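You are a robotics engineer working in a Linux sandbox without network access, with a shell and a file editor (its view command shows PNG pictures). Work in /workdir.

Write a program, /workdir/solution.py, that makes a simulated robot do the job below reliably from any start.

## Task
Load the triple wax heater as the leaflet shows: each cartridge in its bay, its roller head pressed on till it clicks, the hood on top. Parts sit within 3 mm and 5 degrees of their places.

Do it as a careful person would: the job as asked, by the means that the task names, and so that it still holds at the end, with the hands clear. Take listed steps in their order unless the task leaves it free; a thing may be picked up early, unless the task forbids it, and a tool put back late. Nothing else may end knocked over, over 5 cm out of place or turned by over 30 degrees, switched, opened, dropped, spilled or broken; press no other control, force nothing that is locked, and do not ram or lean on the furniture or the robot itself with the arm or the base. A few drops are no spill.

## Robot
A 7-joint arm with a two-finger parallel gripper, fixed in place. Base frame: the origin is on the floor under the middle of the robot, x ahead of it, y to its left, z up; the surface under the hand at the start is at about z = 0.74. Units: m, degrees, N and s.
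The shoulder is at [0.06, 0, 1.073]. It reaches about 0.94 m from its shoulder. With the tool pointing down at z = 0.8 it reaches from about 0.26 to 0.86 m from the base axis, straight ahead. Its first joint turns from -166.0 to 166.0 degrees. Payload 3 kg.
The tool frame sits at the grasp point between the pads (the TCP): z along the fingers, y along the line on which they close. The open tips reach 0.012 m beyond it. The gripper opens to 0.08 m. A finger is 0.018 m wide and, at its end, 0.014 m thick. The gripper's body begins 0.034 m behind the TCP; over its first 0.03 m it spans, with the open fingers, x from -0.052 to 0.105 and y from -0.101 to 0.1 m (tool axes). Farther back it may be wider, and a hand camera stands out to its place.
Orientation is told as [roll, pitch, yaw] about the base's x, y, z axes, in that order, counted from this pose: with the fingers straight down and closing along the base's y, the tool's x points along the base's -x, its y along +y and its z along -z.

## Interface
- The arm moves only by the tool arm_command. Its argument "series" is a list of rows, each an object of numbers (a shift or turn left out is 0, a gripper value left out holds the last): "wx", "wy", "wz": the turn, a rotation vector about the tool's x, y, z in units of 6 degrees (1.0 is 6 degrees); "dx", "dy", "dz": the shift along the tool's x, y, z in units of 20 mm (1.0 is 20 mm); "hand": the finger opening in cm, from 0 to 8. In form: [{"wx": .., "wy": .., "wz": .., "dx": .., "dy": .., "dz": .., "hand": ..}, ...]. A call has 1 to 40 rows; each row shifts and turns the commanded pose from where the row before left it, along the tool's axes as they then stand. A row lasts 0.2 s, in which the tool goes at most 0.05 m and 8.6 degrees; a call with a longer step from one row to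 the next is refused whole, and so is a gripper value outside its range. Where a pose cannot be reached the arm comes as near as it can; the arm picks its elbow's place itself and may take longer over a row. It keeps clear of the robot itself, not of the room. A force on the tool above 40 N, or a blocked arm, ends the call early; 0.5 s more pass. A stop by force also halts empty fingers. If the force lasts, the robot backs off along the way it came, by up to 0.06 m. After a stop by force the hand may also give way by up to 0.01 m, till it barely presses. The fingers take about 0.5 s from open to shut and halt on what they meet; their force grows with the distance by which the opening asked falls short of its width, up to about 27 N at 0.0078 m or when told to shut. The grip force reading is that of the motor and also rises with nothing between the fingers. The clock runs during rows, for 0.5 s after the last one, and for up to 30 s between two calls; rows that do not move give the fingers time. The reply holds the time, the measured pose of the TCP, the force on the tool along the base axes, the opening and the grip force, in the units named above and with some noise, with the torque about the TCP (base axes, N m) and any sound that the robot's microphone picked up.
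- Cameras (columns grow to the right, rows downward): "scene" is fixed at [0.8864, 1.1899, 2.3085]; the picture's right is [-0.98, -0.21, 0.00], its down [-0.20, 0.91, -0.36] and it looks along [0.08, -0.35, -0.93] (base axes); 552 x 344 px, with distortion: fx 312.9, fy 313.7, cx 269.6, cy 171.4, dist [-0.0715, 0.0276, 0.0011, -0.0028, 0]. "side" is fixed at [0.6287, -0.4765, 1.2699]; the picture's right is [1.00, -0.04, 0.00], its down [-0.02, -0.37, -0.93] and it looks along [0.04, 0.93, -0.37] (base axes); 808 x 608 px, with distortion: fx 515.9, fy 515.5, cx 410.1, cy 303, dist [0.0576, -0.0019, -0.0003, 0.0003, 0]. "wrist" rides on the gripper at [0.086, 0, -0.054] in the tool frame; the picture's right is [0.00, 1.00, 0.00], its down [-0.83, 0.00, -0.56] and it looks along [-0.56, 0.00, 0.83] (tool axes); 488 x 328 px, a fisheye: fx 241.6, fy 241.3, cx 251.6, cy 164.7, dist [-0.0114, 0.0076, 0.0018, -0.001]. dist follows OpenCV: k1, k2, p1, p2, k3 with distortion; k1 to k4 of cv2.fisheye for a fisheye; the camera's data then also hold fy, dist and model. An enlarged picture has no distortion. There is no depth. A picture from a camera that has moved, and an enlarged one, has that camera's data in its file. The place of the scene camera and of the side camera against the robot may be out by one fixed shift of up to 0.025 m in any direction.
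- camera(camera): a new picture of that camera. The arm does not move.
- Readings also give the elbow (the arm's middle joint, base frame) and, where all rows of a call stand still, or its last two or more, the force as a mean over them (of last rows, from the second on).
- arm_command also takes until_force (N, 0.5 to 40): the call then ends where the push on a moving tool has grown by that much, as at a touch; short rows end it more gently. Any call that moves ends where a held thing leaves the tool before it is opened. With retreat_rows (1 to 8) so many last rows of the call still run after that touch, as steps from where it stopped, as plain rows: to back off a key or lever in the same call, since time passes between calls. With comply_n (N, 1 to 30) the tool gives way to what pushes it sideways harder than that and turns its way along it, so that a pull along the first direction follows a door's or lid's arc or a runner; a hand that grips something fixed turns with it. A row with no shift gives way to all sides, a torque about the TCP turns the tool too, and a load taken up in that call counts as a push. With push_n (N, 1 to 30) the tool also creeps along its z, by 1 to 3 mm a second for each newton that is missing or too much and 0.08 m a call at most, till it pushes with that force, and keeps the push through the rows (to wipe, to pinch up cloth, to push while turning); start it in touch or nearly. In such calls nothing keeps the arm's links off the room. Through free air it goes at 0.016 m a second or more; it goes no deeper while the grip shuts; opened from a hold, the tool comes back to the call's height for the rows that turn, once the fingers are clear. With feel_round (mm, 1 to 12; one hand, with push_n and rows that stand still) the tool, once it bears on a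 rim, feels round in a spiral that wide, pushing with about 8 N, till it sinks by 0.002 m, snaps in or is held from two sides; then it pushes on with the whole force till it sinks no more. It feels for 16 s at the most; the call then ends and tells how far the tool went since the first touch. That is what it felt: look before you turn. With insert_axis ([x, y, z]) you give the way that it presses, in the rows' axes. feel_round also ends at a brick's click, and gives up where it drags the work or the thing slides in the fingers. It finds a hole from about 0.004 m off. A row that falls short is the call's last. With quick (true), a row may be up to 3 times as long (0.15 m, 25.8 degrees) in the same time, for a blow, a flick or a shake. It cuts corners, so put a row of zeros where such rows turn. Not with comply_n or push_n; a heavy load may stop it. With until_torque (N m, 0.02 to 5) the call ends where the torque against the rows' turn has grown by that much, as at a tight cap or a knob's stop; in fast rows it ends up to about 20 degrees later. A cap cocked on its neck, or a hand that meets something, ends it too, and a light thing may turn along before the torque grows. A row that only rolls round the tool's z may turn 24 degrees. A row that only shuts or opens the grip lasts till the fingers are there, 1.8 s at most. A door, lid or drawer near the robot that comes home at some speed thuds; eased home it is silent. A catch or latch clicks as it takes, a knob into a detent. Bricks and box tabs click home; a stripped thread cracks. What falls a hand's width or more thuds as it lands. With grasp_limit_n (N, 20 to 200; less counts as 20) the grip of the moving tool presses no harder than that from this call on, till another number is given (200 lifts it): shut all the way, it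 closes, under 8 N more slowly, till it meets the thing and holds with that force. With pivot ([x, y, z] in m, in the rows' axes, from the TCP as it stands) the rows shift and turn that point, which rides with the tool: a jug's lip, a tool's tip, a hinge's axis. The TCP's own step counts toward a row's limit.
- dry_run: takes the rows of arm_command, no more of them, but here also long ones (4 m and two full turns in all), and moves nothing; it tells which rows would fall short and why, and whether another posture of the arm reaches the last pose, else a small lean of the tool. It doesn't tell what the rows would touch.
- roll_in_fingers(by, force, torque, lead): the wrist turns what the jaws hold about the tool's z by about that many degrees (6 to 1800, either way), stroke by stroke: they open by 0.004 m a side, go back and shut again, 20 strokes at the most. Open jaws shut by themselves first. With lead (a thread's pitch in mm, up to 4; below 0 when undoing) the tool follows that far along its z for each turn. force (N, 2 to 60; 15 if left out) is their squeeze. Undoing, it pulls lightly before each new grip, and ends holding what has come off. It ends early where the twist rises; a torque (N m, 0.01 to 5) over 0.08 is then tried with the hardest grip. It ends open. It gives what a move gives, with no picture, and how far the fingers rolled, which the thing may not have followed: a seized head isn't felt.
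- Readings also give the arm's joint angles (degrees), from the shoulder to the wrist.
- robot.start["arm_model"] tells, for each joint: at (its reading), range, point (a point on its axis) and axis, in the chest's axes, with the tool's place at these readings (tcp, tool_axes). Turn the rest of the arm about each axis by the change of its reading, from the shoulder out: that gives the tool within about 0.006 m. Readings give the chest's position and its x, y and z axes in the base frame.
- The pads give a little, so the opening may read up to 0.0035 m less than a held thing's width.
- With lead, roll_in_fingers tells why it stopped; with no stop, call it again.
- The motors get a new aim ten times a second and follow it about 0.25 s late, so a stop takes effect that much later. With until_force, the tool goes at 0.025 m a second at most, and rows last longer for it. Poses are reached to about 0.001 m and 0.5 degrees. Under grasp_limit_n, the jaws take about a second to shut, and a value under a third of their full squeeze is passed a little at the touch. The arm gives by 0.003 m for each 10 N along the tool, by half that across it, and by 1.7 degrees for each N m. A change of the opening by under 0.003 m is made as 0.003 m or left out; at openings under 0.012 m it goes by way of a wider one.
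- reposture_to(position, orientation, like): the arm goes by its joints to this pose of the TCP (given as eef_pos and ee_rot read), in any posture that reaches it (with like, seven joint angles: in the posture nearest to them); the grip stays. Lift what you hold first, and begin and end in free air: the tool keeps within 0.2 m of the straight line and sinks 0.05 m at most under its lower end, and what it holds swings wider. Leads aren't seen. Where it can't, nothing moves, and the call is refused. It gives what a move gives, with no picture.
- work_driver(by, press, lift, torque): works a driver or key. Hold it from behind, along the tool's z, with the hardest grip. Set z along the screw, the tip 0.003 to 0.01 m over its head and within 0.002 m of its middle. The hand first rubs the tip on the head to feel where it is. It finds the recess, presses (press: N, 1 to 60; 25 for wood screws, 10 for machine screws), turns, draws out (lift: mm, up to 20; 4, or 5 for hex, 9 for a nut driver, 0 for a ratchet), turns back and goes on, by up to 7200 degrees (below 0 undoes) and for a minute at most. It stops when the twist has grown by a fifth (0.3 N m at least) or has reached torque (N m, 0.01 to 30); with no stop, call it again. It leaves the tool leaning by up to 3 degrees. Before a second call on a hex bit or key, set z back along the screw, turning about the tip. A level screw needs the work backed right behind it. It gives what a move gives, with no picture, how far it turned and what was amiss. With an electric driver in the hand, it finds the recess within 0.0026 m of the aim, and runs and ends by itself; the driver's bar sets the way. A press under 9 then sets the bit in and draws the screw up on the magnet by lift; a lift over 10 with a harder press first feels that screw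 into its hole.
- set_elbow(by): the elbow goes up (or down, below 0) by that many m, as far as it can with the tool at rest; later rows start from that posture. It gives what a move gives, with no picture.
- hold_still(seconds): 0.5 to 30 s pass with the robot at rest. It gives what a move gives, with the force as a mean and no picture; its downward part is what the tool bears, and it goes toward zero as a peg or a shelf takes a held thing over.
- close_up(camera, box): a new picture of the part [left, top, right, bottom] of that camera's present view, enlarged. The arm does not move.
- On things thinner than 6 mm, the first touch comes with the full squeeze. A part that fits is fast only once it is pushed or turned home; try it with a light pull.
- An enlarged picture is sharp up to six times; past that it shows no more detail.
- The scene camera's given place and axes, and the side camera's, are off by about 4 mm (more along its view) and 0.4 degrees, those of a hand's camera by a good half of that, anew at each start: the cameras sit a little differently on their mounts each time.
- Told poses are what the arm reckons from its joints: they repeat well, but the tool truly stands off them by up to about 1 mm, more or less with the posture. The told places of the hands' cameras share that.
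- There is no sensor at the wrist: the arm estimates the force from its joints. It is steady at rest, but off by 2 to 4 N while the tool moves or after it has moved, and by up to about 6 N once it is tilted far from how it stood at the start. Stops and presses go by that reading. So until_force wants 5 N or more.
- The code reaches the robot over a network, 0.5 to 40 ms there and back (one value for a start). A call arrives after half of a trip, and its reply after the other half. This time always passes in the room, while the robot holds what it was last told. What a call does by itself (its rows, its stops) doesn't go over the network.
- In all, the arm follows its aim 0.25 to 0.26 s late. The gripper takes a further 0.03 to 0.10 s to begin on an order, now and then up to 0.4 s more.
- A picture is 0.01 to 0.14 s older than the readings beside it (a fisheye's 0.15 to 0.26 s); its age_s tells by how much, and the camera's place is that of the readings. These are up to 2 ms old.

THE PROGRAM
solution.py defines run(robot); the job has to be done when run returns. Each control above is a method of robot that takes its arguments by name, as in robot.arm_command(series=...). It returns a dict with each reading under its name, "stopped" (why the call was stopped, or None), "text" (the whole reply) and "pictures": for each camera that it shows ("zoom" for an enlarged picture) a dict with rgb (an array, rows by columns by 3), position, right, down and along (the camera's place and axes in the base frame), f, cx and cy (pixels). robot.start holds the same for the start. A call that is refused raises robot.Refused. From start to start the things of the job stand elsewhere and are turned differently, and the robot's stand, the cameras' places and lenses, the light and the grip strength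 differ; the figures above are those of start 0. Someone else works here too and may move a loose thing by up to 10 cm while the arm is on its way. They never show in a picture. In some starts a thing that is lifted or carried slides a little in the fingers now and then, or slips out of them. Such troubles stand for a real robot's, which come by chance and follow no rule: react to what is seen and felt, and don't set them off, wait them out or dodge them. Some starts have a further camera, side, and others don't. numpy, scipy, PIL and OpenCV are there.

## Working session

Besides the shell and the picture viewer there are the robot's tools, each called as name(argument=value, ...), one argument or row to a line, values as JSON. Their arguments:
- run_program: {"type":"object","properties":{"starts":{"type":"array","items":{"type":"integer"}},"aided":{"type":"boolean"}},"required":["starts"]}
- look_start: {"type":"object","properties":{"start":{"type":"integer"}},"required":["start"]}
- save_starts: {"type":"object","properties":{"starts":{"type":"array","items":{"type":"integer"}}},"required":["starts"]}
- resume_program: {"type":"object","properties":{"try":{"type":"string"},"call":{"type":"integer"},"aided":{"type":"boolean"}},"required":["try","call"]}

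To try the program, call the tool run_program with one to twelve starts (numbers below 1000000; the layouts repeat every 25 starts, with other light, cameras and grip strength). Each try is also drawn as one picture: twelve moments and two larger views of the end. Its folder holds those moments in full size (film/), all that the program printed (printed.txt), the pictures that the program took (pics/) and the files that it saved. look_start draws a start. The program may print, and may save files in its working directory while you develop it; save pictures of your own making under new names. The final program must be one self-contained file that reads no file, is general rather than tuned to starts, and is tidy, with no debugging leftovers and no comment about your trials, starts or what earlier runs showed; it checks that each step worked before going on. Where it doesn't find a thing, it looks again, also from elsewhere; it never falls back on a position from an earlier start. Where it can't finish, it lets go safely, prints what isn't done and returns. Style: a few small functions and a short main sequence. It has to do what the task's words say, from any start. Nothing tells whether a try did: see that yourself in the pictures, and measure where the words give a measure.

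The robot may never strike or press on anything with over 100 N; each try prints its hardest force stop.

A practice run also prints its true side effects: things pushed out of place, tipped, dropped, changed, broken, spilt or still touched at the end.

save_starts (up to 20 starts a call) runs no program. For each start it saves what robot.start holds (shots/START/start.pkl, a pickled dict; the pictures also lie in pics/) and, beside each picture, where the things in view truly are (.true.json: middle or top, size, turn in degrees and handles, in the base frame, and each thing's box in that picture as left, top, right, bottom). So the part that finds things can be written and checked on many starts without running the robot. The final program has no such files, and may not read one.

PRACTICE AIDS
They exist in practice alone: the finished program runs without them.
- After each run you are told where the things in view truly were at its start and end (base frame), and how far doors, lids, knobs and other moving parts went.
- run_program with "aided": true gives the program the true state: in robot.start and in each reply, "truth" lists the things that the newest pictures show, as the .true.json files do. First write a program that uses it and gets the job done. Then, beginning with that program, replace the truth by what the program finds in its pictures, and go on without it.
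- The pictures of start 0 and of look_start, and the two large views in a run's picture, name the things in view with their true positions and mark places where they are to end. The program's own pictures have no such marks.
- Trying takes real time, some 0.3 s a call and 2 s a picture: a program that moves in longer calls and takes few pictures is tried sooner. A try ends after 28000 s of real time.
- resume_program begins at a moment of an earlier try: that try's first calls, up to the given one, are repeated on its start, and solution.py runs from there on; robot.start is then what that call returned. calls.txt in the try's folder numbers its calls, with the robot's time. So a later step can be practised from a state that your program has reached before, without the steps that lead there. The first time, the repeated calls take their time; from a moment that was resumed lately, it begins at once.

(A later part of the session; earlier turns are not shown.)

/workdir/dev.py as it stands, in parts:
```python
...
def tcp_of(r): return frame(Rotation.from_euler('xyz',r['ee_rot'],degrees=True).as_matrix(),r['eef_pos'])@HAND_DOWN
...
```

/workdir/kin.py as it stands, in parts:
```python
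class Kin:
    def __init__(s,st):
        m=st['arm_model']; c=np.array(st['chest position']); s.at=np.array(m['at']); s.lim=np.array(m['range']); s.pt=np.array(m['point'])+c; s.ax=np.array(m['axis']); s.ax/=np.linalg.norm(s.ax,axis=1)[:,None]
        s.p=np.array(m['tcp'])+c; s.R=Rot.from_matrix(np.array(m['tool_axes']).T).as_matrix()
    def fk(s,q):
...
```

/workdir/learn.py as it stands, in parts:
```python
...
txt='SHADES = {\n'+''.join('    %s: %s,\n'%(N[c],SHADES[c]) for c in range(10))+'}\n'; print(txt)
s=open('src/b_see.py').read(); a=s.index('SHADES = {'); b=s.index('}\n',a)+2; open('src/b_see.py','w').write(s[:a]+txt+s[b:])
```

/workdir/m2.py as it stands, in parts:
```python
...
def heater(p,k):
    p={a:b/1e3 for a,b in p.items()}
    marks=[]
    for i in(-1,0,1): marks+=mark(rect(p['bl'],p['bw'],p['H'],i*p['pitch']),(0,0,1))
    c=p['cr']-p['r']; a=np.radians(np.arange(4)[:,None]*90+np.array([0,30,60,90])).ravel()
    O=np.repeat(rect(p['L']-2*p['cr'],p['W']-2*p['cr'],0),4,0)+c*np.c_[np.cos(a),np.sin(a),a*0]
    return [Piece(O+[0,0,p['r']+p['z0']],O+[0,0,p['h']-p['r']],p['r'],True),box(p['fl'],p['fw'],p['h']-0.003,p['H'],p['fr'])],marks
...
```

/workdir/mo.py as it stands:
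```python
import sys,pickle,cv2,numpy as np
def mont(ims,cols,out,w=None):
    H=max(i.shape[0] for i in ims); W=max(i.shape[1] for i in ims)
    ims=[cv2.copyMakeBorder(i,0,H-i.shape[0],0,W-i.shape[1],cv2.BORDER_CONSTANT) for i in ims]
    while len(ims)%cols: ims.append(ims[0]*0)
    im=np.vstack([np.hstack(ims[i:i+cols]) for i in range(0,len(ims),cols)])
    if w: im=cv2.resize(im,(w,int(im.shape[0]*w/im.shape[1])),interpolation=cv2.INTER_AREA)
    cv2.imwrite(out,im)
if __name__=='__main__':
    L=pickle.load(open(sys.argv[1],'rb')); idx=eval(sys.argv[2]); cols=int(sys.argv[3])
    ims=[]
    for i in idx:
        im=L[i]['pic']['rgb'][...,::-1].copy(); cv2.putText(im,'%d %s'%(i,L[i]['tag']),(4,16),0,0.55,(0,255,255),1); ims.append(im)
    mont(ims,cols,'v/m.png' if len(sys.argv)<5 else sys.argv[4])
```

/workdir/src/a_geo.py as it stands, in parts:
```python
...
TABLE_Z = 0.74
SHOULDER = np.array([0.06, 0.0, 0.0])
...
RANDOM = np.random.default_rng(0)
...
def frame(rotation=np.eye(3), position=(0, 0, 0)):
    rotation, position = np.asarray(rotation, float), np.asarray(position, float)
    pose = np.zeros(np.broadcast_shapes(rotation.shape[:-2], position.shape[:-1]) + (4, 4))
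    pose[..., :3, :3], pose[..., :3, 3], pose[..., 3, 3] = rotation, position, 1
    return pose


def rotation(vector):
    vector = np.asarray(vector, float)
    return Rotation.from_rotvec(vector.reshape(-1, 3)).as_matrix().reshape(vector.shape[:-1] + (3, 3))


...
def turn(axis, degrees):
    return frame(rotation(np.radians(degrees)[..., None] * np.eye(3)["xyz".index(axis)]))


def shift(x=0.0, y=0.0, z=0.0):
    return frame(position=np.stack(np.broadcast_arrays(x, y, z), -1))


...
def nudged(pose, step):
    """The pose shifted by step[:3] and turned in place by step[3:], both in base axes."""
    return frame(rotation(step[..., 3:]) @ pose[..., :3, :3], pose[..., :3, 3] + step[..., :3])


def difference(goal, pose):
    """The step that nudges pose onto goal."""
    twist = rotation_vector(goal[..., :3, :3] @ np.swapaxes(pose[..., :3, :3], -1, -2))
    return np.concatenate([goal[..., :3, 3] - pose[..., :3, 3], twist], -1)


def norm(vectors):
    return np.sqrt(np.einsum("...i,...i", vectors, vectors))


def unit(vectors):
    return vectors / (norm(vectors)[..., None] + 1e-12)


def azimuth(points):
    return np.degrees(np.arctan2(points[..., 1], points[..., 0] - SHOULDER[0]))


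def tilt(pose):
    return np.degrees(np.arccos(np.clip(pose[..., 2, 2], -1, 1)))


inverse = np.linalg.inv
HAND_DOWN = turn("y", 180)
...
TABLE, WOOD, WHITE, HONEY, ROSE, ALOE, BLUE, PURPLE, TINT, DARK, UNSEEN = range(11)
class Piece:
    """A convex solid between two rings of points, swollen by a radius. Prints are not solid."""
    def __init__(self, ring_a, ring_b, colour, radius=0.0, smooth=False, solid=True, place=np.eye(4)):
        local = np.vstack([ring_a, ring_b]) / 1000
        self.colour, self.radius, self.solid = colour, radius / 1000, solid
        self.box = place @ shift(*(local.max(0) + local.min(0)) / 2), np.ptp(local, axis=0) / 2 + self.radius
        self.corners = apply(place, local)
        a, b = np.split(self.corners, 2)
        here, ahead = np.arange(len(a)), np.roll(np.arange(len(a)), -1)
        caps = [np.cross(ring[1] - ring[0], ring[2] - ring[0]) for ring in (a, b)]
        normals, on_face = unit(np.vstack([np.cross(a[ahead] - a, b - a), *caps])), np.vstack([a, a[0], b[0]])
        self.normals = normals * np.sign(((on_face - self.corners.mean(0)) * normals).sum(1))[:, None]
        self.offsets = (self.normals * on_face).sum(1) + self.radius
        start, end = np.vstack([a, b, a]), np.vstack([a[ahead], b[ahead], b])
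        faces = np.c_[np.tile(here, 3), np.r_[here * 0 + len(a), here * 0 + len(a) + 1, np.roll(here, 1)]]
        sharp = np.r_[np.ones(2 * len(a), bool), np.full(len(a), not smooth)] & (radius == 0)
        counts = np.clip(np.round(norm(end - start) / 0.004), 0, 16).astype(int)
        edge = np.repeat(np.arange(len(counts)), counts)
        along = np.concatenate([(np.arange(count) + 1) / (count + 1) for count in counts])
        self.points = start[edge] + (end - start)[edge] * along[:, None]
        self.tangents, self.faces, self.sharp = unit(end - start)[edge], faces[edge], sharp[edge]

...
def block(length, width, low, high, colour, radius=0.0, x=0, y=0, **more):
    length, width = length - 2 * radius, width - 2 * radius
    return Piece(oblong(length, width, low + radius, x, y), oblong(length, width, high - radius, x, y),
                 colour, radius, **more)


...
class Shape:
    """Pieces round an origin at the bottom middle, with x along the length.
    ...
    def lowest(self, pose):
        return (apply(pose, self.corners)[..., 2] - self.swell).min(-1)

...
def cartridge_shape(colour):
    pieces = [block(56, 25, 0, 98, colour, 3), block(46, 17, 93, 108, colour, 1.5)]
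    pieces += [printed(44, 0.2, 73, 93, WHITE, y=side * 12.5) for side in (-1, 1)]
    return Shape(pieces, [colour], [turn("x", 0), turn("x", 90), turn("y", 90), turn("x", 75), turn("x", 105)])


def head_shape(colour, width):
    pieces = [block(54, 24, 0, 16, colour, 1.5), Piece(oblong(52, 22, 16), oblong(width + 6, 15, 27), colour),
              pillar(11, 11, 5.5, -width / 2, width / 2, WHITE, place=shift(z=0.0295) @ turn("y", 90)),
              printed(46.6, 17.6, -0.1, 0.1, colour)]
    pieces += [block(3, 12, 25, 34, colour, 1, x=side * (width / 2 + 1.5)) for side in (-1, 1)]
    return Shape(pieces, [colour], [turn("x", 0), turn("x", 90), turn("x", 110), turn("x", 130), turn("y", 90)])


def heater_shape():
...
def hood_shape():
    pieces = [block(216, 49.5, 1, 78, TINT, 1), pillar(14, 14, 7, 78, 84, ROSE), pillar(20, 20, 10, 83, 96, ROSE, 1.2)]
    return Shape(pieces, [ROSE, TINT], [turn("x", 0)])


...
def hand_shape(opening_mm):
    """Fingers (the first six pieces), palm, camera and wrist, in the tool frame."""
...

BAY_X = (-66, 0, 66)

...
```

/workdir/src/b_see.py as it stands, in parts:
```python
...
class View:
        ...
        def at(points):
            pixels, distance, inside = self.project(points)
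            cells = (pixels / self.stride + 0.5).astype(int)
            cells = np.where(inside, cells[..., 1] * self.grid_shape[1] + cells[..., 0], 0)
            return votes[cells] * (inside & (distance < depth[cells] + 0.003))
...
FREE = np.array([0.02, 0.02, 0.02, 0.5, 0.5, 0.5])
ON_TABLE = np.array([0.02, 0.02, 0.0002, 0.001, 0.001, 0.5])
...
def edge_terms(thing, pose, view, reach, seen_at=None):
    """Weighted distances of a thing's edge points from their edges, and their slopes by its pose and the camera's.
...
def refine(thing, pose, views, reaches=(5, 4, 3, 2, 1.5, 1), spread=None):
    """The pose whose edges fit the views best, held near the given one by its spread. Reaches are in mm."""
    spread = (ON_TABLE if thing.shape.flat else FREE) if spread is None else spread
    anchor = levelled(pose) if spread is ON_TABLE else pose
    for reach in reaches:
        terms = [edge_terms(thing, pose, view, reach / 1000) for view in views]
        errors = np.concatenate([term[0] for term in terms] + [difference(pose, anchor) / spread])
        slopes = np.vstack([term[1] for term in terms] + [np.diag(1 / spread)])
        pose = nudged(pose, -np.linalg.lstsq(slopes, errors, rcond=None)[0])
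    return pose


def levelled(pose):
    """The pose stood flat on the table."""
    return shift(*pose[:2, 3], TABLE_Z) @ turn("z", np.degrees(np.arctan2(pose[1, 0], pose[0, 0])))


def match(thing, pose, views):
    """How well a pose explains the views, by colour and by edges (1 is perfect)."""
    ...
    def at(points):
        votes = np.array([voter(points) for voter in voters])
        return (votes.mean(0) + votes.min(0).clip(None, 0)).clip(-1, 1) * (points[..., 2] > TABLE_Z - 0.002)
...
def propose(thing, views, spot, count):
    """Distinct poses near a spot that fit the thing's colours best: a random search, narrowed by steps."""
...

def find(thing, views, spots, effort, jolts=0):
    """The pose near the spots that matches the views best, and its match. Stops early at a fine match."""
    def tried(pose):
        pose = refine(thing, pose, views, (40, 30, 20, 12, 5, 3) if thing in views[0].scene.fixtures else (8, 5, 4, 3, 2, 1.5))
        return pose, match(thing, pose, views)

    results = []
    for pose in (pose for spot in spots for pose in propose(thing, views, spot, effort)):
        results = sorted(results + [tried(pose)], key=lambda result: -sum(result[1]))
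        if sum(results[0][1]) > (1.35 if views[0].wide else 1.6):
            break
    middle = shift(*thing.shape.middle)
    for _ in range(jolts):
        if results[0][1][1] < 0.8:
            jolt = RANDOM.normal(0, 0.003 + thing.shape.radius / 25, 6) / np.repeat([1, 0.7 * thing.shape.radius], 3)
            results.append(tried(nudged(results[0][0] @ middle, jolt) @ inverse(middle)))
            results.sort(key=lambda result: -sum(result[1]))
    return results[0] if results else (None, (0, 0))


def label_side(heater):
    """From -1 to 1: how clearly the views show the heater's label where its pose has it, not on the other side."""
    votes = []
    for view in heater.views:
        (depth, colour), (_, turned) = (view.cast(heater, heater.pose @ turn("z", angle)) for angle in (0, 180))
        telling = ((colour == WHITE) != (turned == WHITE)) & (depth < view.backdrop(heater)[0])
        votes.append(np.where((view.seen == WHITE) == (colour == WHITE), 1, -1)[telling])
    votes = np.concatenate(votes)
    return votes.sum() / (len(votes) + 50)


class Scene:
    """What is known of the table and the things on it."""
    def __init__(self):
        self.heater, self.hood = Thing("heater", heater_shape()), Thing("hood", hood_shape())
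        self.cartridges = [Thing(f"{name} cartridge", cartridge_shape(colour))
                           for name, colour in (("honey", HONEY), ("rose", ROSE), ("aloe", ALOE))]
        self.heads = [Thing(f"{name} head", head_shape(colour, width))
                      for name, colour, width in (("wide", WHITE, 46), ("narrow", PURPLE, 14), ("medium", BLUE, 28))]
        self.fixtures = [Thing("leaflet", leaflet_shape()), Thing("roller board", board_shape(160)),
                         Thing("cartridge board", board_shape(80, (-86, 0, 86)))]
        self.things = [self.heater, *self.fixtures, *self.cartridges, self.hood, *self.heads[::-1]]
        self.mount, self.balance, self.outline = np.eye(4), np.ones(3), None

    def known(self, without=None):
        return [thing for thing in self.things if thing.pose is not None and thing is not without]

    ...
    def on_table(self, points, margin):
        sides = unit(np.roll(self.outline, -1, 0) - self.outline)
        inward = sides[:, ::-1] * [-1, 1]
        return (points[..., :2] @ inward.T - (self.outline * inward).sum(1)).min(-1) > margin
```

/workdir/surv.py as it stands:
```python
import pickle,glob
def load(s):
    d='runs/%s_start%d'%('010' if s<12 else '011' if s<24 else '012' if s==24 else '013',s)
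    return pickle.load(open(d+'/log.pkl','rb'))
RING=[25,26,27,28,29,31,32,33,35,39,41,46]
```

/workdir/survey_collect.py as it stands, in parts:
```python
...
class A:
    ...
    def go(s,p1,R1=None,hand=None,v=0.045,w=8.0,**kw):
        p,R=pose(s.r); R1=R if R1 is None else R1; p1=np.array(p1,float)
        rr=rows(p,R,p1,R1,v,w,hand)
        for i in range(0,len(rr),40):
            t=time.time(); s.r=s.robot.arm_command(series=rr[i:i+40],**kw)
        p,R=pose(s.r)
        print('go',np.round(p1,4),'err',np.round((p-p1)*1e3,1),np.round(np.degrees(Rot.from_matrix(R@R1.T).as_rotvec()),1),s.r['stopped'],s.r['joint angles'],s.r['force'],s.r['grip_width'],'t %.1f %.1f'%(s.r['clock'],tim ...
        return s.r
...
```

```bash
cd /workdir && python3 - <<'E'
import re
a=open('src/a_geo.py').read()
a=a.replace('''        local = np.vstack([ring_a, ring_b]) / 1000
        self.colour,''','''        local = np.vstack([ring_a, ring_b]) / 1000
        self.moved = lambda pose: Piece(ring_a, ring_b, colour, radius, smooth, solid, pose @ place)
        self.colour,''')
a=a[:a.index('BAY_X = (-66, 0, 66)')]+'''# ---------------------------------------------------------------- things and how they are held

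BAY_X = (-66, 0, 66)


@dataclass(eq=False)
class Grip:
    """Poses of the hand in a part's frame that close on one width (mm), and what speaks against each."""
    width: float
    grasps: np.ndarray
    costs: np.ndarray


def grip(width, axes, points, cost=0.0):
    """All grasps round the closing axes (the y of these turns) at the points (mm), first ones and deep ones cheapest."""
    axes, points = np.reshape(axes, (-1, 4, 4)), np.array(points) / 1000
    point, axis, lean, back = (index.ravel() for index in np.meshgrid(
        range(len(points)), range(len(axes)), np.arange(-180, 180, 3), (0, 3, 6)))
    grasps = frame(position=points[point]) @ axes[axis] @ HAND_DOWN @ turn("y", lean) @ shift(z=-back / 1000)
    return Grip(width, grasps, cost + 0.2 * point + 0.4 * (back / 6) ** 2)


@dataclass(eq=False)
class Thing:
    name: str
    shape: Shape
    pose: np.ndarray = None
    views: list = field(default_factory=list)

    @property
    def centre(self):
        return self.shape.centre(self.pose)


@dataclass(eq=False)
class Part(Thing):
    """A thing to install. It is pushed down by depth (m) into its seat on the heater, with force (N) at the most.

    stands: attitudes in which it may be let go on the table, each with its cost.
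    """
    seat: np.ndarray = None
    depth: float = 0.0
    force: float = 0.0
    grips: tuple = ()
    stands: tuple = ()


ACROSS, ENDWISE = turn("z", [0, 180]), turn("z", [90, 270])
UPRIGHT, LYING = 4, 14


def cartridge_part(name, colour, bay_x):
    points = [(0, 0, z) for z in (89, 80, 65, 50)]
    grips = grip(25, ACROSS, points + [(x, 0, 80) for x in (-14, 14)]), grip(56, ENDWISE, points, 0.5)
    stands = [(np.eye(4), UPRIGHT)] + [(turn(axis, angle), LYING) for axis in "xy" for angle in (-90, 90)]
    return Part(f"{name} cartridge", cartridge_shape(colour), seat=shift(bay_x / 1000, 0, 0.015), depth=0.07, force=30,
                grips=grips, stands=stands)


def head_part(name, colour, width, bay_x):
    grips = (grip(24, ACROSS, [(0, 0, 13), (0, 0, 9), (-14, 0, 11), (14, 0, 11)]),
             grip(54, ENDWISE, [(0, 0, 10), (0, 0, 14)], 1),
             grip(35, turn("x", 90) @ ACROSS, [(0, 0, 17.5)], 3))
    stands = [(turn("x", angle), UPRIGHT + (angle / 10) ** 2) for angle in range(-27, 28, 3)]
    stands += [(turn("x", angle), LYING) for angle in (-100, 100)]
    return Part(f"{name} head", head_shape(colour, width), seat=shift(bay_x / 1000, 0, 0.113), depth=0.01, force=30,
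                grips=grips, stands=stands)


def hood_part():
    grips = [grip(20, turn("z", np.arange(0, 360, 15)), [(0, 0, 93)])]
    return Part("hood", hood_shape(), seat=shift(z=0.079), depth=0.005, force=7, grips=grips, stands=[(np.eye(4), UPRIGHT)])
'''
open('src/a_geo.py','w').write(a)
b=open('src/b_see.py').read()
b=b.replace('''        self.heater, self.hood = Thing("heater", heater_shape()), Thing("hood", hood_shape())
        self.cartridges = [Thing(f"{name} cartridge", cartridge_shape(colour))
                           for name, colour in (("honey", HONEY), ("rose", ROSE), ("aloe", ALOE))]
        self.heads = [Thing(f"{name} head", head_shape(colour, width))
                      for name, colour, width in (("wide", WHITE, 46), ("narrow", PURPLE, 14), ("medium", BLUE, 28))]
''','''        self.heater, self.hood = Thing("heater", heater_shape()), hood_part()
        self.cartridges = list(map(cartridge_part, ("honey", "rose", "aloe"), (HONEY, ROSE, ALOE), BAY_X))
        self.heads = list(map(head_part, ("wide", "narrow", "medium"), (WHITE, PURPLE, BLUE), (46, 14, 28), BAY_X))
''')
b=b.replace('''    """The pose whose edges fit the views best, held near the given one by its spread. Reaches are in mm."""
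    spread = (ON_TABLE if thing.shape.flat else FREE) if spread is None else spread
    anchor = levelled(pose) if spread is ON_TABLE else pose
    for reach in reaches:
        terms = [edge_terms(thing, pose, view, reach / 1000) for view in views]
        errors = np.concatenate([term[0] for term in terms] + [difference(pose, anchor) / spread])
        slopes = np.vstack([term[1] for term in terms] + [np.diag(1 / spread)])
''','''    """The pose whose edges fit the views best, held near the given one by a spread in its own axes. Reaches are in mm."""
    spread = (ON_TABLE if thing.shape.flat else FREE) if spread is None else spread
    anchor = levelled(pose) if thing.shape.flat else pose
    stiffness = np.kron(np.eye(2), anchor[:3, :3].T) / spread[:, None]
    for reach in reaches:
        terms = [edge_terms(thing, pose, view, reach / 1000) for view in views]
        errors = np.concatenate([term[0] for term in terms] + [stiffness @ difference(pose, anchor)])
        slopes = np.vstack([term[1] for term in terms] + [stiffness])
''')
old=b[b.index('def find(thing'):b.index('def label_side')]
new='''def fitted(thing, pose, views, spread=None):
    """The refined pose and its match."""
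    reaches = (40, 30, 20, 12, 5, 3) if thing in views[0].scene.fixtures else (8, 5, 4, 3, 2, 1.5)
    pose = refine(thing, pose, views, reaches, spread)
    return pose, match(thing, pose, views)


def improved(thing, fit, views, jolts, spread=None):
    """The best of a fit and of new fits from jolted poses, which are tried as long as the edges match poorly."""
    middle, size = shift(*thing.shape.middle), thing.shape.radius
    scatter = np.minimum((0.003 + size / 25) / np.repeat([1, 0.7 * size], 3), FREE if spread is None else spread)
    for _ in range(jolts):
        if fit[1][1] < 0.8:
            pose = fit[0] @ middle @ nudged(np.eye(4), RANDOM.normal(0, scatter)) @ inverse(middle)
            fit = max(fit, fitted(thing, pose, views, spread), key=lambda result: sum(result[1]))
    return fit


def find(thing, views, spots, effort, jolts=0):
    """The pose near the spots that matches the views best, and its match. Stops early at a fine match."""
    best = None, (-1, 0)
    for pose in (pose for spot in spots for pose in propose(thing, views, spot, effort)):
        best = max(best, fitted(thing, pose, views), key=lambda result: sum(result[1]))
        if sum(best[1]) > (1.35 if views[0].wide else 1.6):
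            break
    return best if best[0] is None else improved(thing, best, views, jolts)


'''
b=b.replace(old,new)
open('src/b_see.py','w').write(b)
E
cat > src/c_plan.py <<'E'


# ---------------------------------------------------------------- planning

HOVER = 0.075
POINT = Shape([block(2, 2, -1, 1, UNSEEN)])


class Kinematics:
    """The arm's model. Joint angles are in degrees, one posture to a row."""

    def __init__(self, start):
        model, chest = start["arm_model"], np.array(start["chest position"])
        self.zero, (self.low, self.high) = np.array(model["at"]), np.array(model["range"]).T
        self.axes, self.points = unit(np.array(model["axis"])), model["point"] + chest
        self.tool = frame(Rotation.from_matrix(np.transpose(model["tool_axes"])).as_matrix(), model["tcp"] + chest)

    def chain(self, joints):
        """The tool's pose, and a point on each joint's axis, and these axes."""
        link, points, axes = np.eye(4), [], []
        for axis, point, angle in zip(self.axes, self.points, np.radians(joints - self.zero).T):
            turned = rotation(angle[:, None] * axis)
            link = link @ frame(turned, point - turned @ point)
            points.append(link[:, :3, :3] @ point + link[:, :3, 3])
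            axes.append(link[:, :3, :3] @ axis)
        return link @ self.tool, np.stack(points, 1), np.stack(axes, 1)

    def solve(self, hands, seed=None):
        """Postures for hand poses, with the elbow on top or as in the seed, and the degrees they keep from any limit."""
        heading, yaw = azimuth(hands[:, :3, 3]), hands @ HAND_DOWN
        yaw = np.degrees(np.arctan2(yaw[:, 1, 0] - yaw[:, 0, 1], yaw[:, 0, 0] + yaw[:, 1, 1]))
        joints = np.outer(heading, [1, 0, 0, 0, 0, 0, 1]) - np.outer(yaw, [0, 0, 0, 0, 0, 0, 1]) + [0, 20, 0, 105, 0, 55, 0]
        joints = joints if seed is None else joints * 0 + seed
        for _ in range(14):
            tool, points, axes = self.chain(joints)
            miss, axes[:, 2] = difference(hands, tool), 0
            slopes = np.concatenate([np.cross(axes, tool[:, None, :3, 3] - points), axes], 2)
            step = np.linalg.solve(slopes @ slopes.swapaxes(1, 2) + 3e-4 * np.eye(7), slopes @ miss[..., None])[..., 0]
            joints = joints + np.degrees(step / np.maximum(abs(step).max(1, keepdims=True) / 0.5, 1))
        if seed is None:
            joints[:, 6] = (joints[:, 6] - self.low[6] + 16) % 360 + self.low[6] - 16
        room = np.minimum(joints - self.low, self.high - joints).min(1)
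        return joints, np.min([room, joints[:, 3] - 30, joints[:, 5]], 0) * (norm(miss) < 5e-4)


def gaps(poses, shape, things, far=0.05):
    """How far a shape stays from the things at each of its poses, up to far; by separating axes between their boxes."""
    result = np.full(len(poses), far)
    own, own_halves = poses[:, None] @ shape.boxes[0], shape.boxes[1]
    for thing in things:
        for box, halves in zip(inverse(thing.pose @ thing.shape.boxes[0]), thing.shape.boxes[1]):
            centres = own[..., :3, 3] @ box[:3, :3].T + box[:3, 3]
            pose, piece = np.nonzero(norm((abs(centres) - halves).clip(0)) - norm(own_halves) < result[:, None])
            sides = (box[:3, :3] @ own[pose, piece, :3, :3]).swapaxes(1, 2)
            crossed = np.cross(sides[:, :, None], np.eye(3)).reshape(-1, 9, 3)
            axes = np.concatenate([sides, sides * 0 + np.eye(3), unit(crossed)], 1)
            apart = (abs(axes @ centres[pose, piece, :, None])[..., 0] - abs(axes) @ halves
                     - (abs(axes @ sides.swapaxes(1, 2)) * own_halves[piece, None]).sum(2))
            np.minimum.at(result, pose, apart.max(1))
    return result


def arm_gaps(kinematics, joints, things):
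    """How far the wrist and the forearm stay from the things and the table, up to 5 cm."""
    points = kinematics.chain(joints)[1]
    balls = (points[:, 6], 0.06), (points[:, 5], 0.075), (0.65 * points[:, 5] + 0.35 * points[:, 3], 0.09)
    return np.min([np.minimum(gaps(frame(position=centre), POINT, things, radius + 0.05), centre[:, 2] - TABLE_Z) - radius
                   for centre, radius in balls], 0)


def crowding(gap, least, tight):
    """A cost that is 1 at a tight gap and endless below the least one."""
    return np.where(gap < least, np.inf, (tight / np.maximum(gap, least)) ** 2)


def stance_costs(kinematics, hands, opening, things, costs):
    """The costs, plus what speaks against bringing the hand straight down to each pose."""
    shape = hand_shape(opening)
    costs = costs + crowding(shape.lowest(hands) - TABLE_Z, 0.002, 0.002) + (tilt(hands @ HAND_DOWN) / 60) ** 2
    for height, least in ((0, 0.0015), (0.02, 0.0015), (0.045, 0.0015), (HOVER, 0.004)):
        live = np.flatnonzero(np.isfinite(costs))
        costs[live] += crowding(gaps(shift(z=height) @ hands[live], shape, things), least, 0.003)
    for height in (0, HOVER):
        live = np.flatnonzero(np.isfinite(costs))
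        if len(live):
            joints, room = kinematics.solve(shift(z=height) @ hands[live])
            costs[live] += crowding(room, 10, 12) + crowding(arm_gaps(kinematics, joints, things), 0.005, 0.01)
    return costs


def free_spots(scene, part, count=6):
    """Roomy places near a part, well inside the table and within easy reach, each with its cost."""
    points = np.stack(np.meshgrid(np.arange(-0.6, 0.8, 0.04), np.arange(-0.7, 0.7, 0.04), [TABLE_Z]), -1).reshape(-1, 3)
    reach = norm((points - SHOULDER)[:, :2])
    points = points[scene.on_table(points, 0.1) & (reach > 0.38) & (reach < 0.68)]
    room = gaps(frame(position=points), POINT, scene.known(part), 0.2)
    costs = crowding(room, 0.04, 0.09) + 2 * norm(points - part.centre) + 0.5 * ~scene.on_table(points, 0.15)
    best = np.argsort(costs)[:count]
    return points[best], costs[best]


@dataclass(eq=False)
class Move:
    """How a part is to be held (the hand's pose in its frame, width and opening in mm), and where it is to go."""
    part: Part
    grasp: np.ndarray = None
    width: float = 0.0
    opening: int = 0
    goal: np.ndarray = None
    seats: bool = False
    cost: float = np.inf


def cheapest(moves):
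    return min(moves, key=lambda move: move.cost)


def best_goal(kinematics, scene, part, held, opening, goals, seats):
    """The cheapest move that brings a part, held by one of the grasps, to the goal that goes with that grasp."""
    things = scene.known(part)
    costs = stance_costs(kinematics, goals @ held.grasps, opening, things, held.costs)
    if not seats:
        costs += crowding(gaps(goals, part.shape, things), 0.015, 0.02)
    if not len(costs):
        return Move(part)
    best = costs.argmin()
    return Move(part, held.grasps[best], held.width, opening, goals[best], seats, costs[best])


def seating(kinematics, scene, part, held, opening):
    """The best move into a part's seat; a hard push wants a nearly upright hand."""
    lean = tilt(held.grasps @ HAND_DOWN)
    chosen = np.flatnonzero(np.isfinite(held.costs) & (lean < (19 if part.force > 10 else 40))).repeat(2)
    goals = scene.heater.pose @ part.seat @ ACROSS[np.arange(len(chosen)) % 2]
    held = Grip(held.width, held.grasps[chosen], (held.costs + (lean / 20) ** 2)[chosen])
    return best_goal(kinematics, scene, part, held, opening, goals, True)


def setting_down(kinematics, scene, part, held, opening):
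    """The best move onto a free spot of the table."""
    stands, costs = (np.array(column) for column in zip(*part.stands))
    stands = shift(z=-part.shape.lowest(stands)) @ stands
    hands = stands[:, None] @ held.grasps
    costs = costs[:, None] + held.costs + crowding(hand_shape(opening).lowest(hands), 0.003, 0.002) + 9 * abs(hands[..., 2, 1])
    (spots, spot_costs), yaws = free_spots(scene, part), np.arange(0, 360, 20)
    best = np.argsort((costs + (tilt(hands @ HAND_DOWN) / 60) ** 2).ravel())[:8]
    best, spot, yaw = (index.ravel() for index in np.meshgrid(best, range(len(spots)), yaws))
    stand, grasp = np.unravel_index(best, costs.shape)
    goals = frame(position=spots[spot]) @ turn("z", yaw) @ stands[stand]
    turning = norm(difference(goals, part.pose)[:, 3:])
    held = Grip(held.width, held.grasps[grasp], costs[stand, grasp] + spot_costs[spot] + 0.1 * turning)
    return best_goal(kinematics, scene, part, held, opening, goals, False)


def placing(kinematics, scene, part, held, opening, may_seat):
    """The best move for a part that is held by one of the grasps: into its seat, or else onto the table."""
    move = seating(kinematics, scene, part, held, opening) if may_seat else Move(part)
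    if move.cost > held.costs.min() + UPRIGHT:
        move = cheapest([move, setting_down(kinematics, scene, part, held, opening)])
    return move


def best_move(kinematics, scene, part, may_seat, hand):
    """The best way to pick a part up and to bring it nearer to its seat, with little travel from the hand's pose."""
    moves = [Move(part)]
    for option, slack in ((option, slack) for option in part.grips for slack in (20, 9)):
        hands, opening = part.pose @ option.grasps, round(option.width + slack)
        live = np.flatnonzero((tilt(hands @ HAND_DOWN) < 66) & (abs(hands[:, 2, 1]) < 0.6))
        hands, away = hands[live], difference(shift(z=HOVER) @ hands[live], hand)
        costs = option.costs[live] + crowding(gaps(hands, hand_shape(opening), [part]), 0.002, 0.003)
        costs += 0.1 * norm(away[:, 3:]) + 0.7 * ~is_near(away)
        costs = stance_costs(kinematics, hands, opening, scene.known(part), costs)
        if len(costs) and costs.min() < cheapest(moves).cost:
            held = Grip(option.width, option.grasps[live[np.isfinite(costs)]], costs[np.isfinite(costs)])
            moves.append(placing(kinematics, scene, part, held, opening, may_seat))
    return cheapest(moves)


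def is_near(steps):
    return (norm(steps[..., :3]) < 0.02) & (norm(steps[..., 3:]) < 0.2)


def path_through(kinematics, postures):
    """Postures along straight lines in joint space that ease out and in, spaced so that each step fits in a row."""
    path = [postures[:1]]
    for start, end in zip(postures, postures[1:]):
        hands = kinematics.chain(np.linspace(start, end, 9))[0]
        steps = difference(hands[1:], hands[:-1])
        count = int(8 * max(norm(steps[:, :3]).max() / 0.028, norm(steps[:, 3:]).max() / 0.09)) + 1
        path.append(start + np.outer((1 - np.cos(np.arange(1, count + 1) * np.pi / count)) / 2, end - start))
    return np.vstack(path)


def routes(kinematics, joints, ends, loads, things):
    """Hand paths between two poses that are clear of the things, best first. Loads are shapes with their place in the hand."""
    start, goal = kinematics.solve(ends[:1], joints)[0][0], kinematics.solve(ends[1:])[0][0]
    outward = (ends[:, :3, 3] - SHOULDER) * [1, 1, 0]
    found = []
    for rise, reach in [(None, None)] + [(rise, reach) for rise in (0, 0.04, 0.09, 0.15, 0.24) for reach in (1, 0.55)]:
        postures = [start, goal]
        if rise is not None:
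            vias = ends.copy()
            vias[:, :3, 3] -= unit(outward) * (norm(outward) - reach).clip(0)[:, None]
            vias[:, 2, 3] = ends[:, 2, 3].max() + rise
            vias, room = kinematics.solve(vias, np.array(postures))
            if room.min() <= 0:
                continue
            postures[1:1] = vias
        path = path_through(kinematics, np.array(postures))
        hands = kinematics.chain(path)[0]
        gap = arm_gaps(kinematics, path, things)
        for shape, place in loads:
            gap = np.min([gap, gaps(hands @ place, shape, things), shape.lowest(hands @ place) - TABLE_Z], 0)
        if gap.min() > min(0.012, 0.7 * gap[0], 0.7 * gap[-1]) or gap.min() == gap[0]:
            found.append((len(path) / 30 + 3 * (rise or 0) + crowding(gap.clip(0.003), 0, 0.012).sum() / 3, hands))
    return [hands for _, hands in sorted(found, key=lambda route: route[0])]
E
cat > t_plan.py <<'E'
import os; os.environ['OMP_NUM_THREADS']=os.environ['OPENBLAS_NUM_THREADS']='1'
from dev import *
def scene_of(s):
    F=pickle.load(open('fits/%d.pkl'%s,'rb')); sc=Scene(); sc.outline=F['outline']
    for t in sc.things: t.pose=F['poses'][t.name]
    return sc
def one(s):
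    sc=scene_of(s); st=pickle.load(open('shots/%d/start.pkl'%(s%25),'rb')); K=Kinematics(st); hand=tcp_of(st); out=['== %d'%s]
    for p in sc.cartridges+sc.heads+[sc.hood]:
        line='%-16s t%3.0f r%.2f'%(p.name,tilt(p.pose),norm((p.centre-SHOULDER)[:2]))
        for k in range(4):
            t0=time.time(); m=best_move(K,sc,p,True,hand); dt=time.time()-t0
            if not np.isfinite(m.cost): line+=' | NONE'; break
            pick=p.pose@m.grasp; put=m.goal@m.grasp; ends=shift(z=HOVER+p.depth*m.seats*np.array([0,1]))@np.array([pick,put])
            R0=routes(K,K.solve(hand[None])[0],np.array([hand,ends[0]]),[(hand_shape(m.opening),np.eye(4))],sc.known())
            R=routes(K,K.solve(ends[:1])[0],ends,[(hand_shape(m.width),np.eye(4)),(p.shape,inverse(m.grasp))],sc.known(p))
            line+=' | c%.1f w%d/%d l%.0f>%.0f %s rt%d,%d n%d %.1fs'%(m.cost,m.width,m.opening,tilt(pick@HAND_DOWN),tilt(put@HAND_DOWN),'SEAT' if m.seats else 't%.0f'%tilt(m.goal),len(R0),len(R),len(R[0]) if R else 0,dt)
            hand=ends[1]; p.pose=m.goal
            if m.seats: break
            if tilt(p.pose)<30: p.pose=levelled(p.pose)
        out.append(line)
    print('\n'.join(out),flush=True)
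if __name__=='__main__':
    from multiprocessing import Pool
    Pool(2).map(one,eval(sys.argv[1]),1)
E
python3 t_plan.py "[25,26,41,46]"
```

```text
== 26
honey cartridge  t  0 r0.68 | c1.5 w25/45 l0>0 SEAT rt10,11 n25 1.6s
rose cartridge   t 90 r0.83 | c20.4 w56/76 l15>15 t90 rt8,9 n34 1.0s | c10.3 w56/76 l0>90 t0 rt11,10 n38 0.9s | c1.9 w25/45 l3>3 SEAT rt8,10 n15 1.6s
aloe cartridge   t 90 r0.72 | c9.0 w56/76 l39>51 t0 rt11,11 n29 1.2s | c1.8 w25/45 l3>3 SEAT rt11,10 n23 2.3s
wide head        t103 r0.65 | c19.9 w54/63 l13>1 t100 rt11,11 n6 0.6s | c17.2 w54/74 l40>33 t27 rt11,11 n20 1.1s | c2.2 w24/44 l0>0 SEAT rt11,11 n21 0.8s
narrow head      t120 r0.58 | NONE
medium head      t115 r0.59 | NONE
hood             t  0 r0.74 | c1.5 w20/40 l0>0 SEAT rt10,9 n20 2.6s
== 25
honey cartridge  t  0 r0.69 | c1.8 w25/45 l0>0 SEAT rt10,11 n10 1.7s
rose cartridge   t 90 r0.59 | c9.2 w56/76 l36>54 t0 rt11,8 n34 1.1s | c1.9 w25/45 l3>3 SEAT rt11,10 n33 2.5s
aloe cartridge   t 90 r0.80 | c18.7 w56/76 l18>18 t90 rt9,11 n18 1.2s | c8.9 w56/76 l27>63 t0 rt11,10 n30 1.0s | c1.8 w25/45 l3>3 SEAT rt9,10 n29 2.6s
wide head        t111 r0.60 | c18.7 w54/74 l3>8 t100 rt11,11 n21 1.0s | c17.4 w54/74 l8>8 t100 rt11,11 n2 0.9s | c17.4 w54/74 l8>8 t100 rt11,11 n2 1.2s | c17.4 w54/74 l8>8 t100 rt11,11 n2 1.4s
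narrow head      t103 r0.55 | NONE
medium head      t109 r0.63 | NONE
hood             t  6 r0.78 | c2.1 w20/40 l2>6 SEAT rt9,8 n52 2.2s
== 46
honey cartridge  t 87 r0.64 | NONE
rose cartridge   t 90 r0.58 | NONE
aloe cartridge   t 90 r0.71 | c9.6 w56/76 l6>84 t0 rt10,10 n31 1.5s | c1.7 w25/45 l3>3 SEAT rt9,11 n23 1.9s
wide head        t108 r0.59 | c19.8 w54/63 l14>1 t100 rt11,11 n6 0.8s | c13.7 w54/74 l28>54 t18 rt11,11 n23 1.1s | c2.2 w24/44 l6>6 SEAT rt11,11 n20 0.8s
narrow head      t 91 r0.58 | NONE
medium head      t  1 r0.60 | NONE
hood             t  0 r0.69 | c1.6 w20/40 l0>0 SEAT rt11,10 n19 2.6s
== 41
honey cartridge  t 90 r0.78 | c21.9 w56/76 l21>21 t90 rt6,5 n21 1.0s | c9.5 w56/76 l33>57 t0 rt11,11 n36 1.3s | c1.8 w25/45 l3>3 SEAT rt11,11 n14 1.6s
rose cartridge   t 90 r0.72 | c9.7 w56/76 l3>87 t0 rt11,10 n32 0.8s | c1.7 w25/45 l3>3 SEAT rt11,10 n25 2.5s
aloe cartridge   t  0 r0.84 | c3.1 w25/45 l15>15 SEAT rt8,8 n17 1.5s
wide head        t110 r0.72 | NONE
narrow head      t 85 r0.63 | c14.6 w54/74 l28>36 t21 rt10,11 n31 1.2s | c2.3 w24/44 l6>6 SEAT rt11,11 n12 0.8s
medium head      t110 r0.69 | NONE
hood             t  0 r0.77 | c1.7 w20/40 l0>0 SEAT rt9,8 n22 2.6s
```

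```bash
cd /workdir && python3 - <<'E'
a=open('src/a_geo.py').read()
a=a.replace('''def grip(width, axes, points, cost=0.0):''','''def grip(width, axes, points, backs, cost=0.0):''')
a=a.replace('''np.arange(-180, 180, 3), (0, 3, 6)))''','''np.arange(-180, 180, 3), backs))''')
a=a.replace('''cost + 0.2 * point + 0.4 * (back / 6) ** 2)''','''cost + 0.2 * point + (back / max(backs)) ** 2)''')
a=a.replace('''grip(25, ACROSS, points + [(x, 0, 80) for x in (-14, 14)]), grip(56, ENDWISE, points, 0.5)''','''grip(25, ACROSS, points + [(x, 0, 80) for x in (-14, 14)], (0, 6)), grip(56, ENDWISE, points, (0, 3, 6, 9), 0.5)''')
a=a.replace('''(grip(24, ACROSS, [(0, 0, 13), (0, 0, 9), (-14, 0, 11), (14, 0, 11)]),
             grip(54, ENDWISE, [(0, 0, 10), (0, 0, 14)], 1),
             grip(35, turn("x", 90) @ ACROSS, [(0, 0, 17.5)], 3))''','''(grip(24, ACROSS, [(0, 0, 14.5), (-14, 0, 13), (14, 0, 13)], (0, 2, 4)),
             grip(54, ENDWISE, [(0, 0, 10), (0, 0, 14)], (3, 5, 7, 9, 11), 1),
             grip(35, turn("x", 90) @ ACROSS, [(0, 0, 17.5)], (2, 4, 6), 3))''')
a=a.replace('''[(0, 0, 93)])]''','''[(0, 0, 93)], (0, 2, 4))]''')
open('src/a_geo.py','w').write(a)
c=open('src/c_plan.py').read()
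c=c.replace('''    if not seats:
        costs += crowding(gaps(goals, part.shape, things), 0.015, 0.02)
''','''    if seats:
        costs += crowding(gaps(goals @ held.grasps, hand_shape(held.width), things), 0.0005, 0.0005)
    else:
        costs += crowding(gaps(goals, part.shape, things), 0.015, 0.02)
''')
open('src/c_plan.py','w').write(c)
E
cat > t_why.py <<'E'
from t_plan import *
s=int(sys.argv[1]); sc=scene_of(s); st=pickle.load(open('shots/%d/start.pkl'%(s%25),'rb')); K=Kinematics(st)
for p in sc.things:
  if any(k in p.name for k in sys.argv[2:]) and isinstance(p,Part):
    print(p.name,np.round(p.centre,3),'low %.1f'%((p.shape.lowest(p.pose)-TABLE_Z)*1e3),'xz %.2f'%p.pose[2,0],[(t.name,round(gaps(p.pose[None],p.shape,[t])[0]*1e3)) for t in sc.known(p) if gaps(p.pose[None],p.shape,[t])[0]<.05])
    for g in p.grips:
      for slack in (20,9):
        h=p.pose@g.grasps; h=h[(tilt(h@HAND_DOWN)<66)&(abs(h[:,2,1])<.6)]; sh=hand_shape(g.width+slack); n=[len(h)]
        if not len(h): continue
        h=h[gaps(h,sh,[p])>.002]; n.append(len(h))
        if len(h): h=h[sh.lowest(h)>TABLE_Z+.002]; n.append(len(h))
        if len(h):
            n.append({t.name:'%d %.1f'%((gaps(h,sh,[t])>.0015).sum(),gaps(h,sh,[t]).max()*1e3) for t in sc.known(p) if gaps(h,sh,[t]).min()<.0015})
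            n.append(np.isfinite(stance_costs(K,h,g.width+slack,sc.known(p),np.zeros(len(h)))).sum())
        print('  ',g.width,slack,n)
E
python3 t_why.py 25 head; python3 t_why.py 26 narrow medium; python3 t_why.py 46 honey rose narrow medium;  python3 t_why.py 41 wide medium
```

```text
medium head [0.59  0.347 0.76 ] low 9.1 xz -0.00 [('heater', 37), ('roller board', -2), ('narrow head', 42)]
   54 20 [880, 880, 673, {'heater': '185 12.1', 'leaflet': '568 50.0', 'roller board': '546 12.4', 'hood': '419 30.1', 'narrow head': '534 50.0'}, np.int64(50)]
   54 9 [880, 880, 673, {'heater': '185 17.6', 'leaflet': '568 50.0', 'roller board': '552 12.5', 'hood': '419 30.1', 'narrow head': '534 50.0'}, np.int64(51)]
   35 20 [258, 258, 0]
   35 9 [258, 258, 2, {'heater': '1 11.8', 'roller board': '0 -6.4', 'narrow head': '0 -4.2'}, np.int64(0)]
narrow head [0.537 0.281 0.757] low 0.6 xz -0.21 [('heater', 36), ('roller board', -3), ('medium head', 42)]
   54 20 [880, 880, 120, {'heater': '54 38.1'}, np.int64(26)]
   54 9 [880, 880, 186, {'heater': '84 45.3'}, np.int64(49)]
   35 20 [258, 258, 0]
   35 9 [258, 258, 2, {'heater': '0 -40.0', 'roller board': '0 -6.2'}, np.int64(0)]
wide head [0.639 0.167 0.751] low 0.3 xz 0.01 [('roller board', 0)]
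   54 20 [880, 880, 502, {'roller board': '479 19.4', 'hood': '330 50.0'}, np.int64(245)]
   54 9 [880, 880, 506, {'roller board': '483 19.9', 'hood': '334 50.0'}, np.int64(248)]
   35 20 [258, 258, 0]
   35 9 [258, 258, 0]
medium head [0.559 0.317 0.755] low 0.8 xz -0.17 [('roller board', 1), ('narrow head', 7)]
   54 20 [880, 880, 248, {'heater': '220 46.0', 'roller board': '241 14.7', 'hood': '217 50.0', 'narrow head': '18 5.9', 'wide head': '245 50.0'}, np.int64(3)]
   54 9 [880, 880, 302, {'heater': '260 46.0', 'roller board': '294 13.9', 'hood': '258 50.0', 'narrow head': '23 5.9', 'wide head': '297 50.0'}, np.int64(3)]
   35 20 [252, 252, 0]
   35 9 [252, 252, 0]
narrow head [0.523 0.355 0.755] low 0.5 xz 0.23 [('heater', 21), ('roller board', -3), ('medium head', 7)]
   54 20 [880, 880, 96, {'heater': '19 26.5'}, np.int64(10)]
   54 9 [880, 880, 156, {'heater': '40 27.2'}, np.int64(29)]
   35 20 [246, 246, 0]
   35 9 [246, 246, 0]
honey cartridge [0.204 0.625 0.759] low 0.9 xz 0.10 [('cartridge board', 17), ('rose cartridge', 0), ('aloe cartridge', 17)]
   56 20 [1408, 1027, 637, {'heater': '479 50.0', 'rose cartridge': '0 -13.2', 'aloe cartridge': '608 50.0'}, np.int64(0)]
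   56 9 [1408, 1027, 677, {'heater': '515 50.0', 'rose cartridge': '0 -12.7', 'aloe cartridge': '645 50.0'}, np.int64(0)]
rose cartridge [0.179 0.569 0.753] low 0.1 xz -0.01 [('heater', 36), ('honey cartridge', 0)]
   56 20 [1408, 1011, 474, {'heater': '455 50.0', 'honey cartridge': '0 -15.3', 'aloe cartridge': '469 50.0'}, np.int64(0)]
   56 9 [1408, 1011, 475, {'heater': '456 50.0', 'honey cartridge': '0 -13.9', 'aloe cartridge': '470 50.0'}, np.int64(0)]
medium head [0.568 0.32  0.768] low 9.6 xz -0.01 [('roller board', 1), ('narrow head', 8)]
   24 20 [792, 658, 528, {'heater': '515 50.0', 'roller board': '321 7.6', 'hood': '0 -24.3', 'narrow head': '482 39.3', 'wide head': '524 50.0'}, np.int64(0)]
   24 9 [792, 658, 528, {'heater': '515 50.0', 'roller board': '321 7.6', 'hood': '0 -24.3', 'narrow head': '482 39.2', 'wide head': '524 50.0'}, np.int64(0)]
   54 20 [880, 880, 673, {'roller board': '538 13.9', 'hood': '305 50.0', 'narrow head': '0 -9.4', 'wide head': '626 36.8'}, np.int64(0)]
   54 9 [880, 880, 673, {'roller board': '540 14.0', 'hood': '305 50.0', 'narrow head': '0 -4.2', 'wide head': '626 41.1'}, np.int64(0)]
narrow head [0.522 0.348 0.761] low 8.9 xz 0.00 [('roller board', 1), ('hood', 49), ('medium head', 8)]
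   54 20 [880, 880, 666, {'heater': '590 50.0', 'roller board': '533 11.5', 'hood': '0 -21.0', 'medium head': '527 26.4'}, np.int64(0)]
   54 9 [880, 880, 666, {'heater': '590 50.0', 'roller board': '530 11.5', 'hood': '0 -21.0', 'medium head': '527 26.4'}, np.int64(0)]
   35 20 [264, 264, 194, {'roller board': '73 5.7', 'hood': '104 50.0', 'medium head': '0 -6.6'}, np.int64(0)]
   35 9 [264, 264, 194, {'roller board': '76 5.8', 'hood': '104 50.0', 'medium head': '0 -6.7'}, np.int64(0)]
medium head [0.576 0.461 0.76 ] low 9.0 xz 0.00 [('roller board', -2), ('hood', 25), ('narrow head', 38)]
   54 20 [880, 880, 674, {'heater': '628 50.0', 'roller board': '553 12.8', 'hood': '0 -19.0', 'narrow head': '664 39.9', 'wide head': '673 50.0'}, np.int64(0)]
   54 9 [880, 880, 674, {'heater': '628 50.0', 'roller board': '553 12.8', 'hood': '0 -19.0', 'narrow head': '664 39.9', 'wide head': '673 50.0'}, np.int64(0)]
   35 20 [258, 258, 0]
   35 9 [258, 258, 0]
wide head [0.691 0.346 0.76 ] low 9.2 xz -0.01 [('roller board', -2), ('hood', 26)]
   54 20 [880, 880, 676, {'roller board': '577 12.9', 'hood': '0 -10.9'}, np.int64(0)]
   54 9 [880, 880, 676, {'roller board': '580 13.0', 'hood': '0 -10.9'}, np.int64(0)]
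   35 20 [258, 258, 0]
   35 9 [258, 258, 0]
```

```bash
cd /workdir && sed -i 's/^UPRIGHT, LYING = 4, 14/UPRIGHT, LYING = 4, 18/' src/a_geo.py && python3 t_plan.py "[25,26,27,28,29,31,32,33,35,39,41,46]" | grep -v "^\(honey\|rose\|aloe\).*t  . r.... | c[12].[0-9] w25" | sed 's/ | c[12]\.[0-9] w2[45]\/4[45] l[0-9]*>[0-9]* SEAT.*/ ok/; s/ rt[0-9]*,[0-9]* n[0-9]* [0-9.]*s//g'; python3 - <<'E'
import cv2
from surv import load
L=[l for l in load(46) if l['tag']=='survey']
import numpy as np
cv2.imwrite('v/a.png',cv2.resize(np.vstack([np.hstack([l['pic']['rgb'] for l in L[:2]]),np.hstack([l['pic']['rgb'] for l in L[2:]])])[...,::-1],None,fx=1.3,fy=1.3))
E
```

```text
== 26
rose cartridge   t 90 r0.83 | c24.4 w56/76 l15>15 t90 | c9.9 w56/76 l45>45 t0 ok
aloe cartridge   t 90 r0.72 | c9.0 w56/76 l39>51 t0 ok
wide head        t103 r0.65 | c23.1 w54/74 l20>13 t100 | c12.3 w54/74 l52>36 t12 ok
narrow head      t120 r0.58 | c24.1 w54/63 l31>7 t100 | c11.4 w54/74 l34>54 t12 ok
medium head      t115 r0.59 | c22.7 w54/74 l11>20 t100 | c11.8 w54/74 l52>36 t12 ok
hood             t  0 r0.74 | c1.8 w20/40 l0>0 SEAT
== 25
rose cartridge   t 90 r0.59 | c9.2 w56/76 l42>48 t0 ok
aloe cartridge   t 90 r0.80 | c22.7 w56/76 l18>18 t90 | c9.0 w56/76 l27>63 t0 ok
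wide head        t111 r0.60 | c22.6 w54/74 l3>8 t100 | c11.6 w54/74 l52>36 t12 ok
narrow head      t103 r0.55 | c23.9 w54/74 l25>26 t100 | c12.0 w54/74 l52>36 t12 ok
medium head      t109 r0.63 | c24.1 w54/74 l29>38 t100 | c12.0 w54/74 l34>54 t12 ok
hood             t  6 r0.78 | c2.6 w20/40 l2>6 SEAT
== 28
honey cartridge  t  0 r0.82 | c2.9 w56/76 l12>12 SEAT
rose cartridge   t 90 r0.68 | c8.4 w25/45 l57>33 t0 ok
wide head        t111 r0.64 | c16.3 w54/74 l54>36 t21 ok
narrow head      t119 r0.58 | c20.6 w54/63 l40>54 t27 ok
medium head      t110 r0.61 | c16.8 w54/74 l29>57 t24 ok
hood             t  5 r0.78 | c2.4 w20/40 l3>6 SEAT
== 27
aloe cartridge   t 90 r0.63 | c9.7 w56/76 l3>87 t0 ok
wide head        t113 r0.56 | c13.4 w54/74 l62>36 t15 ok
narrow head      t 90 r0.53 | c23.6 w54/74 l15>5 t100 | c21.3 w54/74 l14>14 t100 | c21.3 w54/74 l14>14 t100 | c21.3 w54/74 l14>14 t100
medium head      t110 r0.51 | c16.7 w54/74 l50>36 t24 | c3.1 w24/44 l9>9 SEAT
hood             t  0 r0.66 | c1.9 w20/40 l0>0 SEAT
== 31
wide head        t111 r0.62 | NONE
narrow head      t  1 r0.55 | c10.4 w54/63 l7>6 SEAT
medium head      t111 r0.59 | NONE
hood             t  0 r0.66 | c1.9 w20/40 l0>0 SEAT
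== 29
honey cartridge  t 90 r0.64 | NONE
wide head        t110 r0.58 | c22.4 w54/74 l4>14 t100 | c11.8 w54/74 l52>36 t12 ok
narrow head      t107 r0.54 | c24.5 w54/63 l28>32 t100 | c12.0 w54/74 l52>36 t12 ok
medium head      t 85 r0.54 | c14.8 w54/74 l13>57 t15 ok
hood             t 12 r0.74 | c2.3 w20/40 l9>3 SEAT
== 32
wide head        t131 r0.68 | c22.8 w54/74 l6>26 t100 | c11.9 w54/74 l52>36 t12 ok
narrow head      t110 r0.60 | NONE
medium head      t  1 r0.67 | c11.1 w54/74 l20>21 t0 ok
hood             t  0 r0.78 | c2.1 w20/40 l0>0 SEAT
== 33
aloe cartridge   t 90 r0.72 | c9.1 w56/76 l3>87 t0 ok
wide head        t110 r0.61 | NONE
narrow head      t 90 r0.57 | c15.7 w54/74 l30>36 t24 ok
medium head      t110 r0.56 | c15.9 w54/74 l53>36 t21 | c3.0 w24/44 l6>6 SEAT
hood             t  0 r0.68 | c1.8 w20/40 l0>0 SEAT
== 39
aloe cartridge   t 90 r0.80 | c15.1 w56/76 l12>102 t0 ok
wide head        t121 r0.62 | c18.0 w54/74 l58>36 t27 ok
narrow head      t 91 r0.58 | NONE
medium head      t  1 r0.61 | c7.3 w54/74 l3>3 SEAT
hood             t  0 r0.69 | c1.9 w20/40 l0>0 SEAT
== 35
honey cartridge  t  0 r0.83 | c3.3 w56/76 l15>15 SEAT
rose cartridge   t 90 r0.75 | c22.5 w56/76 l9>9 t90 | c8.8 w56/76 l24>66 t0 ok
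aloe cartridge   t  0 r0.83 | c7.2 w56/76 l21>21 t0 ok
wide head        t 90 r0.67 | c18.7 w54/74 l27>36 t27 ok
narrow head      t 91 r0.71 | c12.4 w54/74 l52>36 t3 ok
medium head      t110 r0.64 | c17.2 w54/74 l29>57 t24 ok
hood             t  1 r0.80 | c2.4 w20/40 l6>6 SEAT
== 41
honey cartridge  t 90 r0.78 | c25.5 w56/76 l18>18 t90 | c9.6 w56/76 l33>57 t0 ok
rose cartridge   t 90 r0.72 | c9.7 w56/76 l3>87 t0 ok
aloe cartridge   t  0 r0.84 | c3.3 w25/45 l15>15 SEAT
wide head        t110 r0.72 | NONE
narrow head      t 85 r0.63 | c14.4 w54/74 l31>36 t18 ok
medium head      t110 r0.69 | NONE
hood             t  0 r0.77 | c2.0 w20/40 l0>0 SEAT
== 46
honey cartridge  t 87 r0.64 | NONE
rose cartridge   t 90 r0.58 | NONE
aloe cartridge   t 90 r0.71 | c9.6 w56/76 l6>84 t0 ok
wide head        t108 r0.59 | c14.5 w54/74 l38>54 t18 ok
narrow head      t 91 r0.58 | NONE
medium head      t  1 r0.60 | NONE
hood             t  0 r0.69 | c1.8 w20/40 l0>0 SEAT
```

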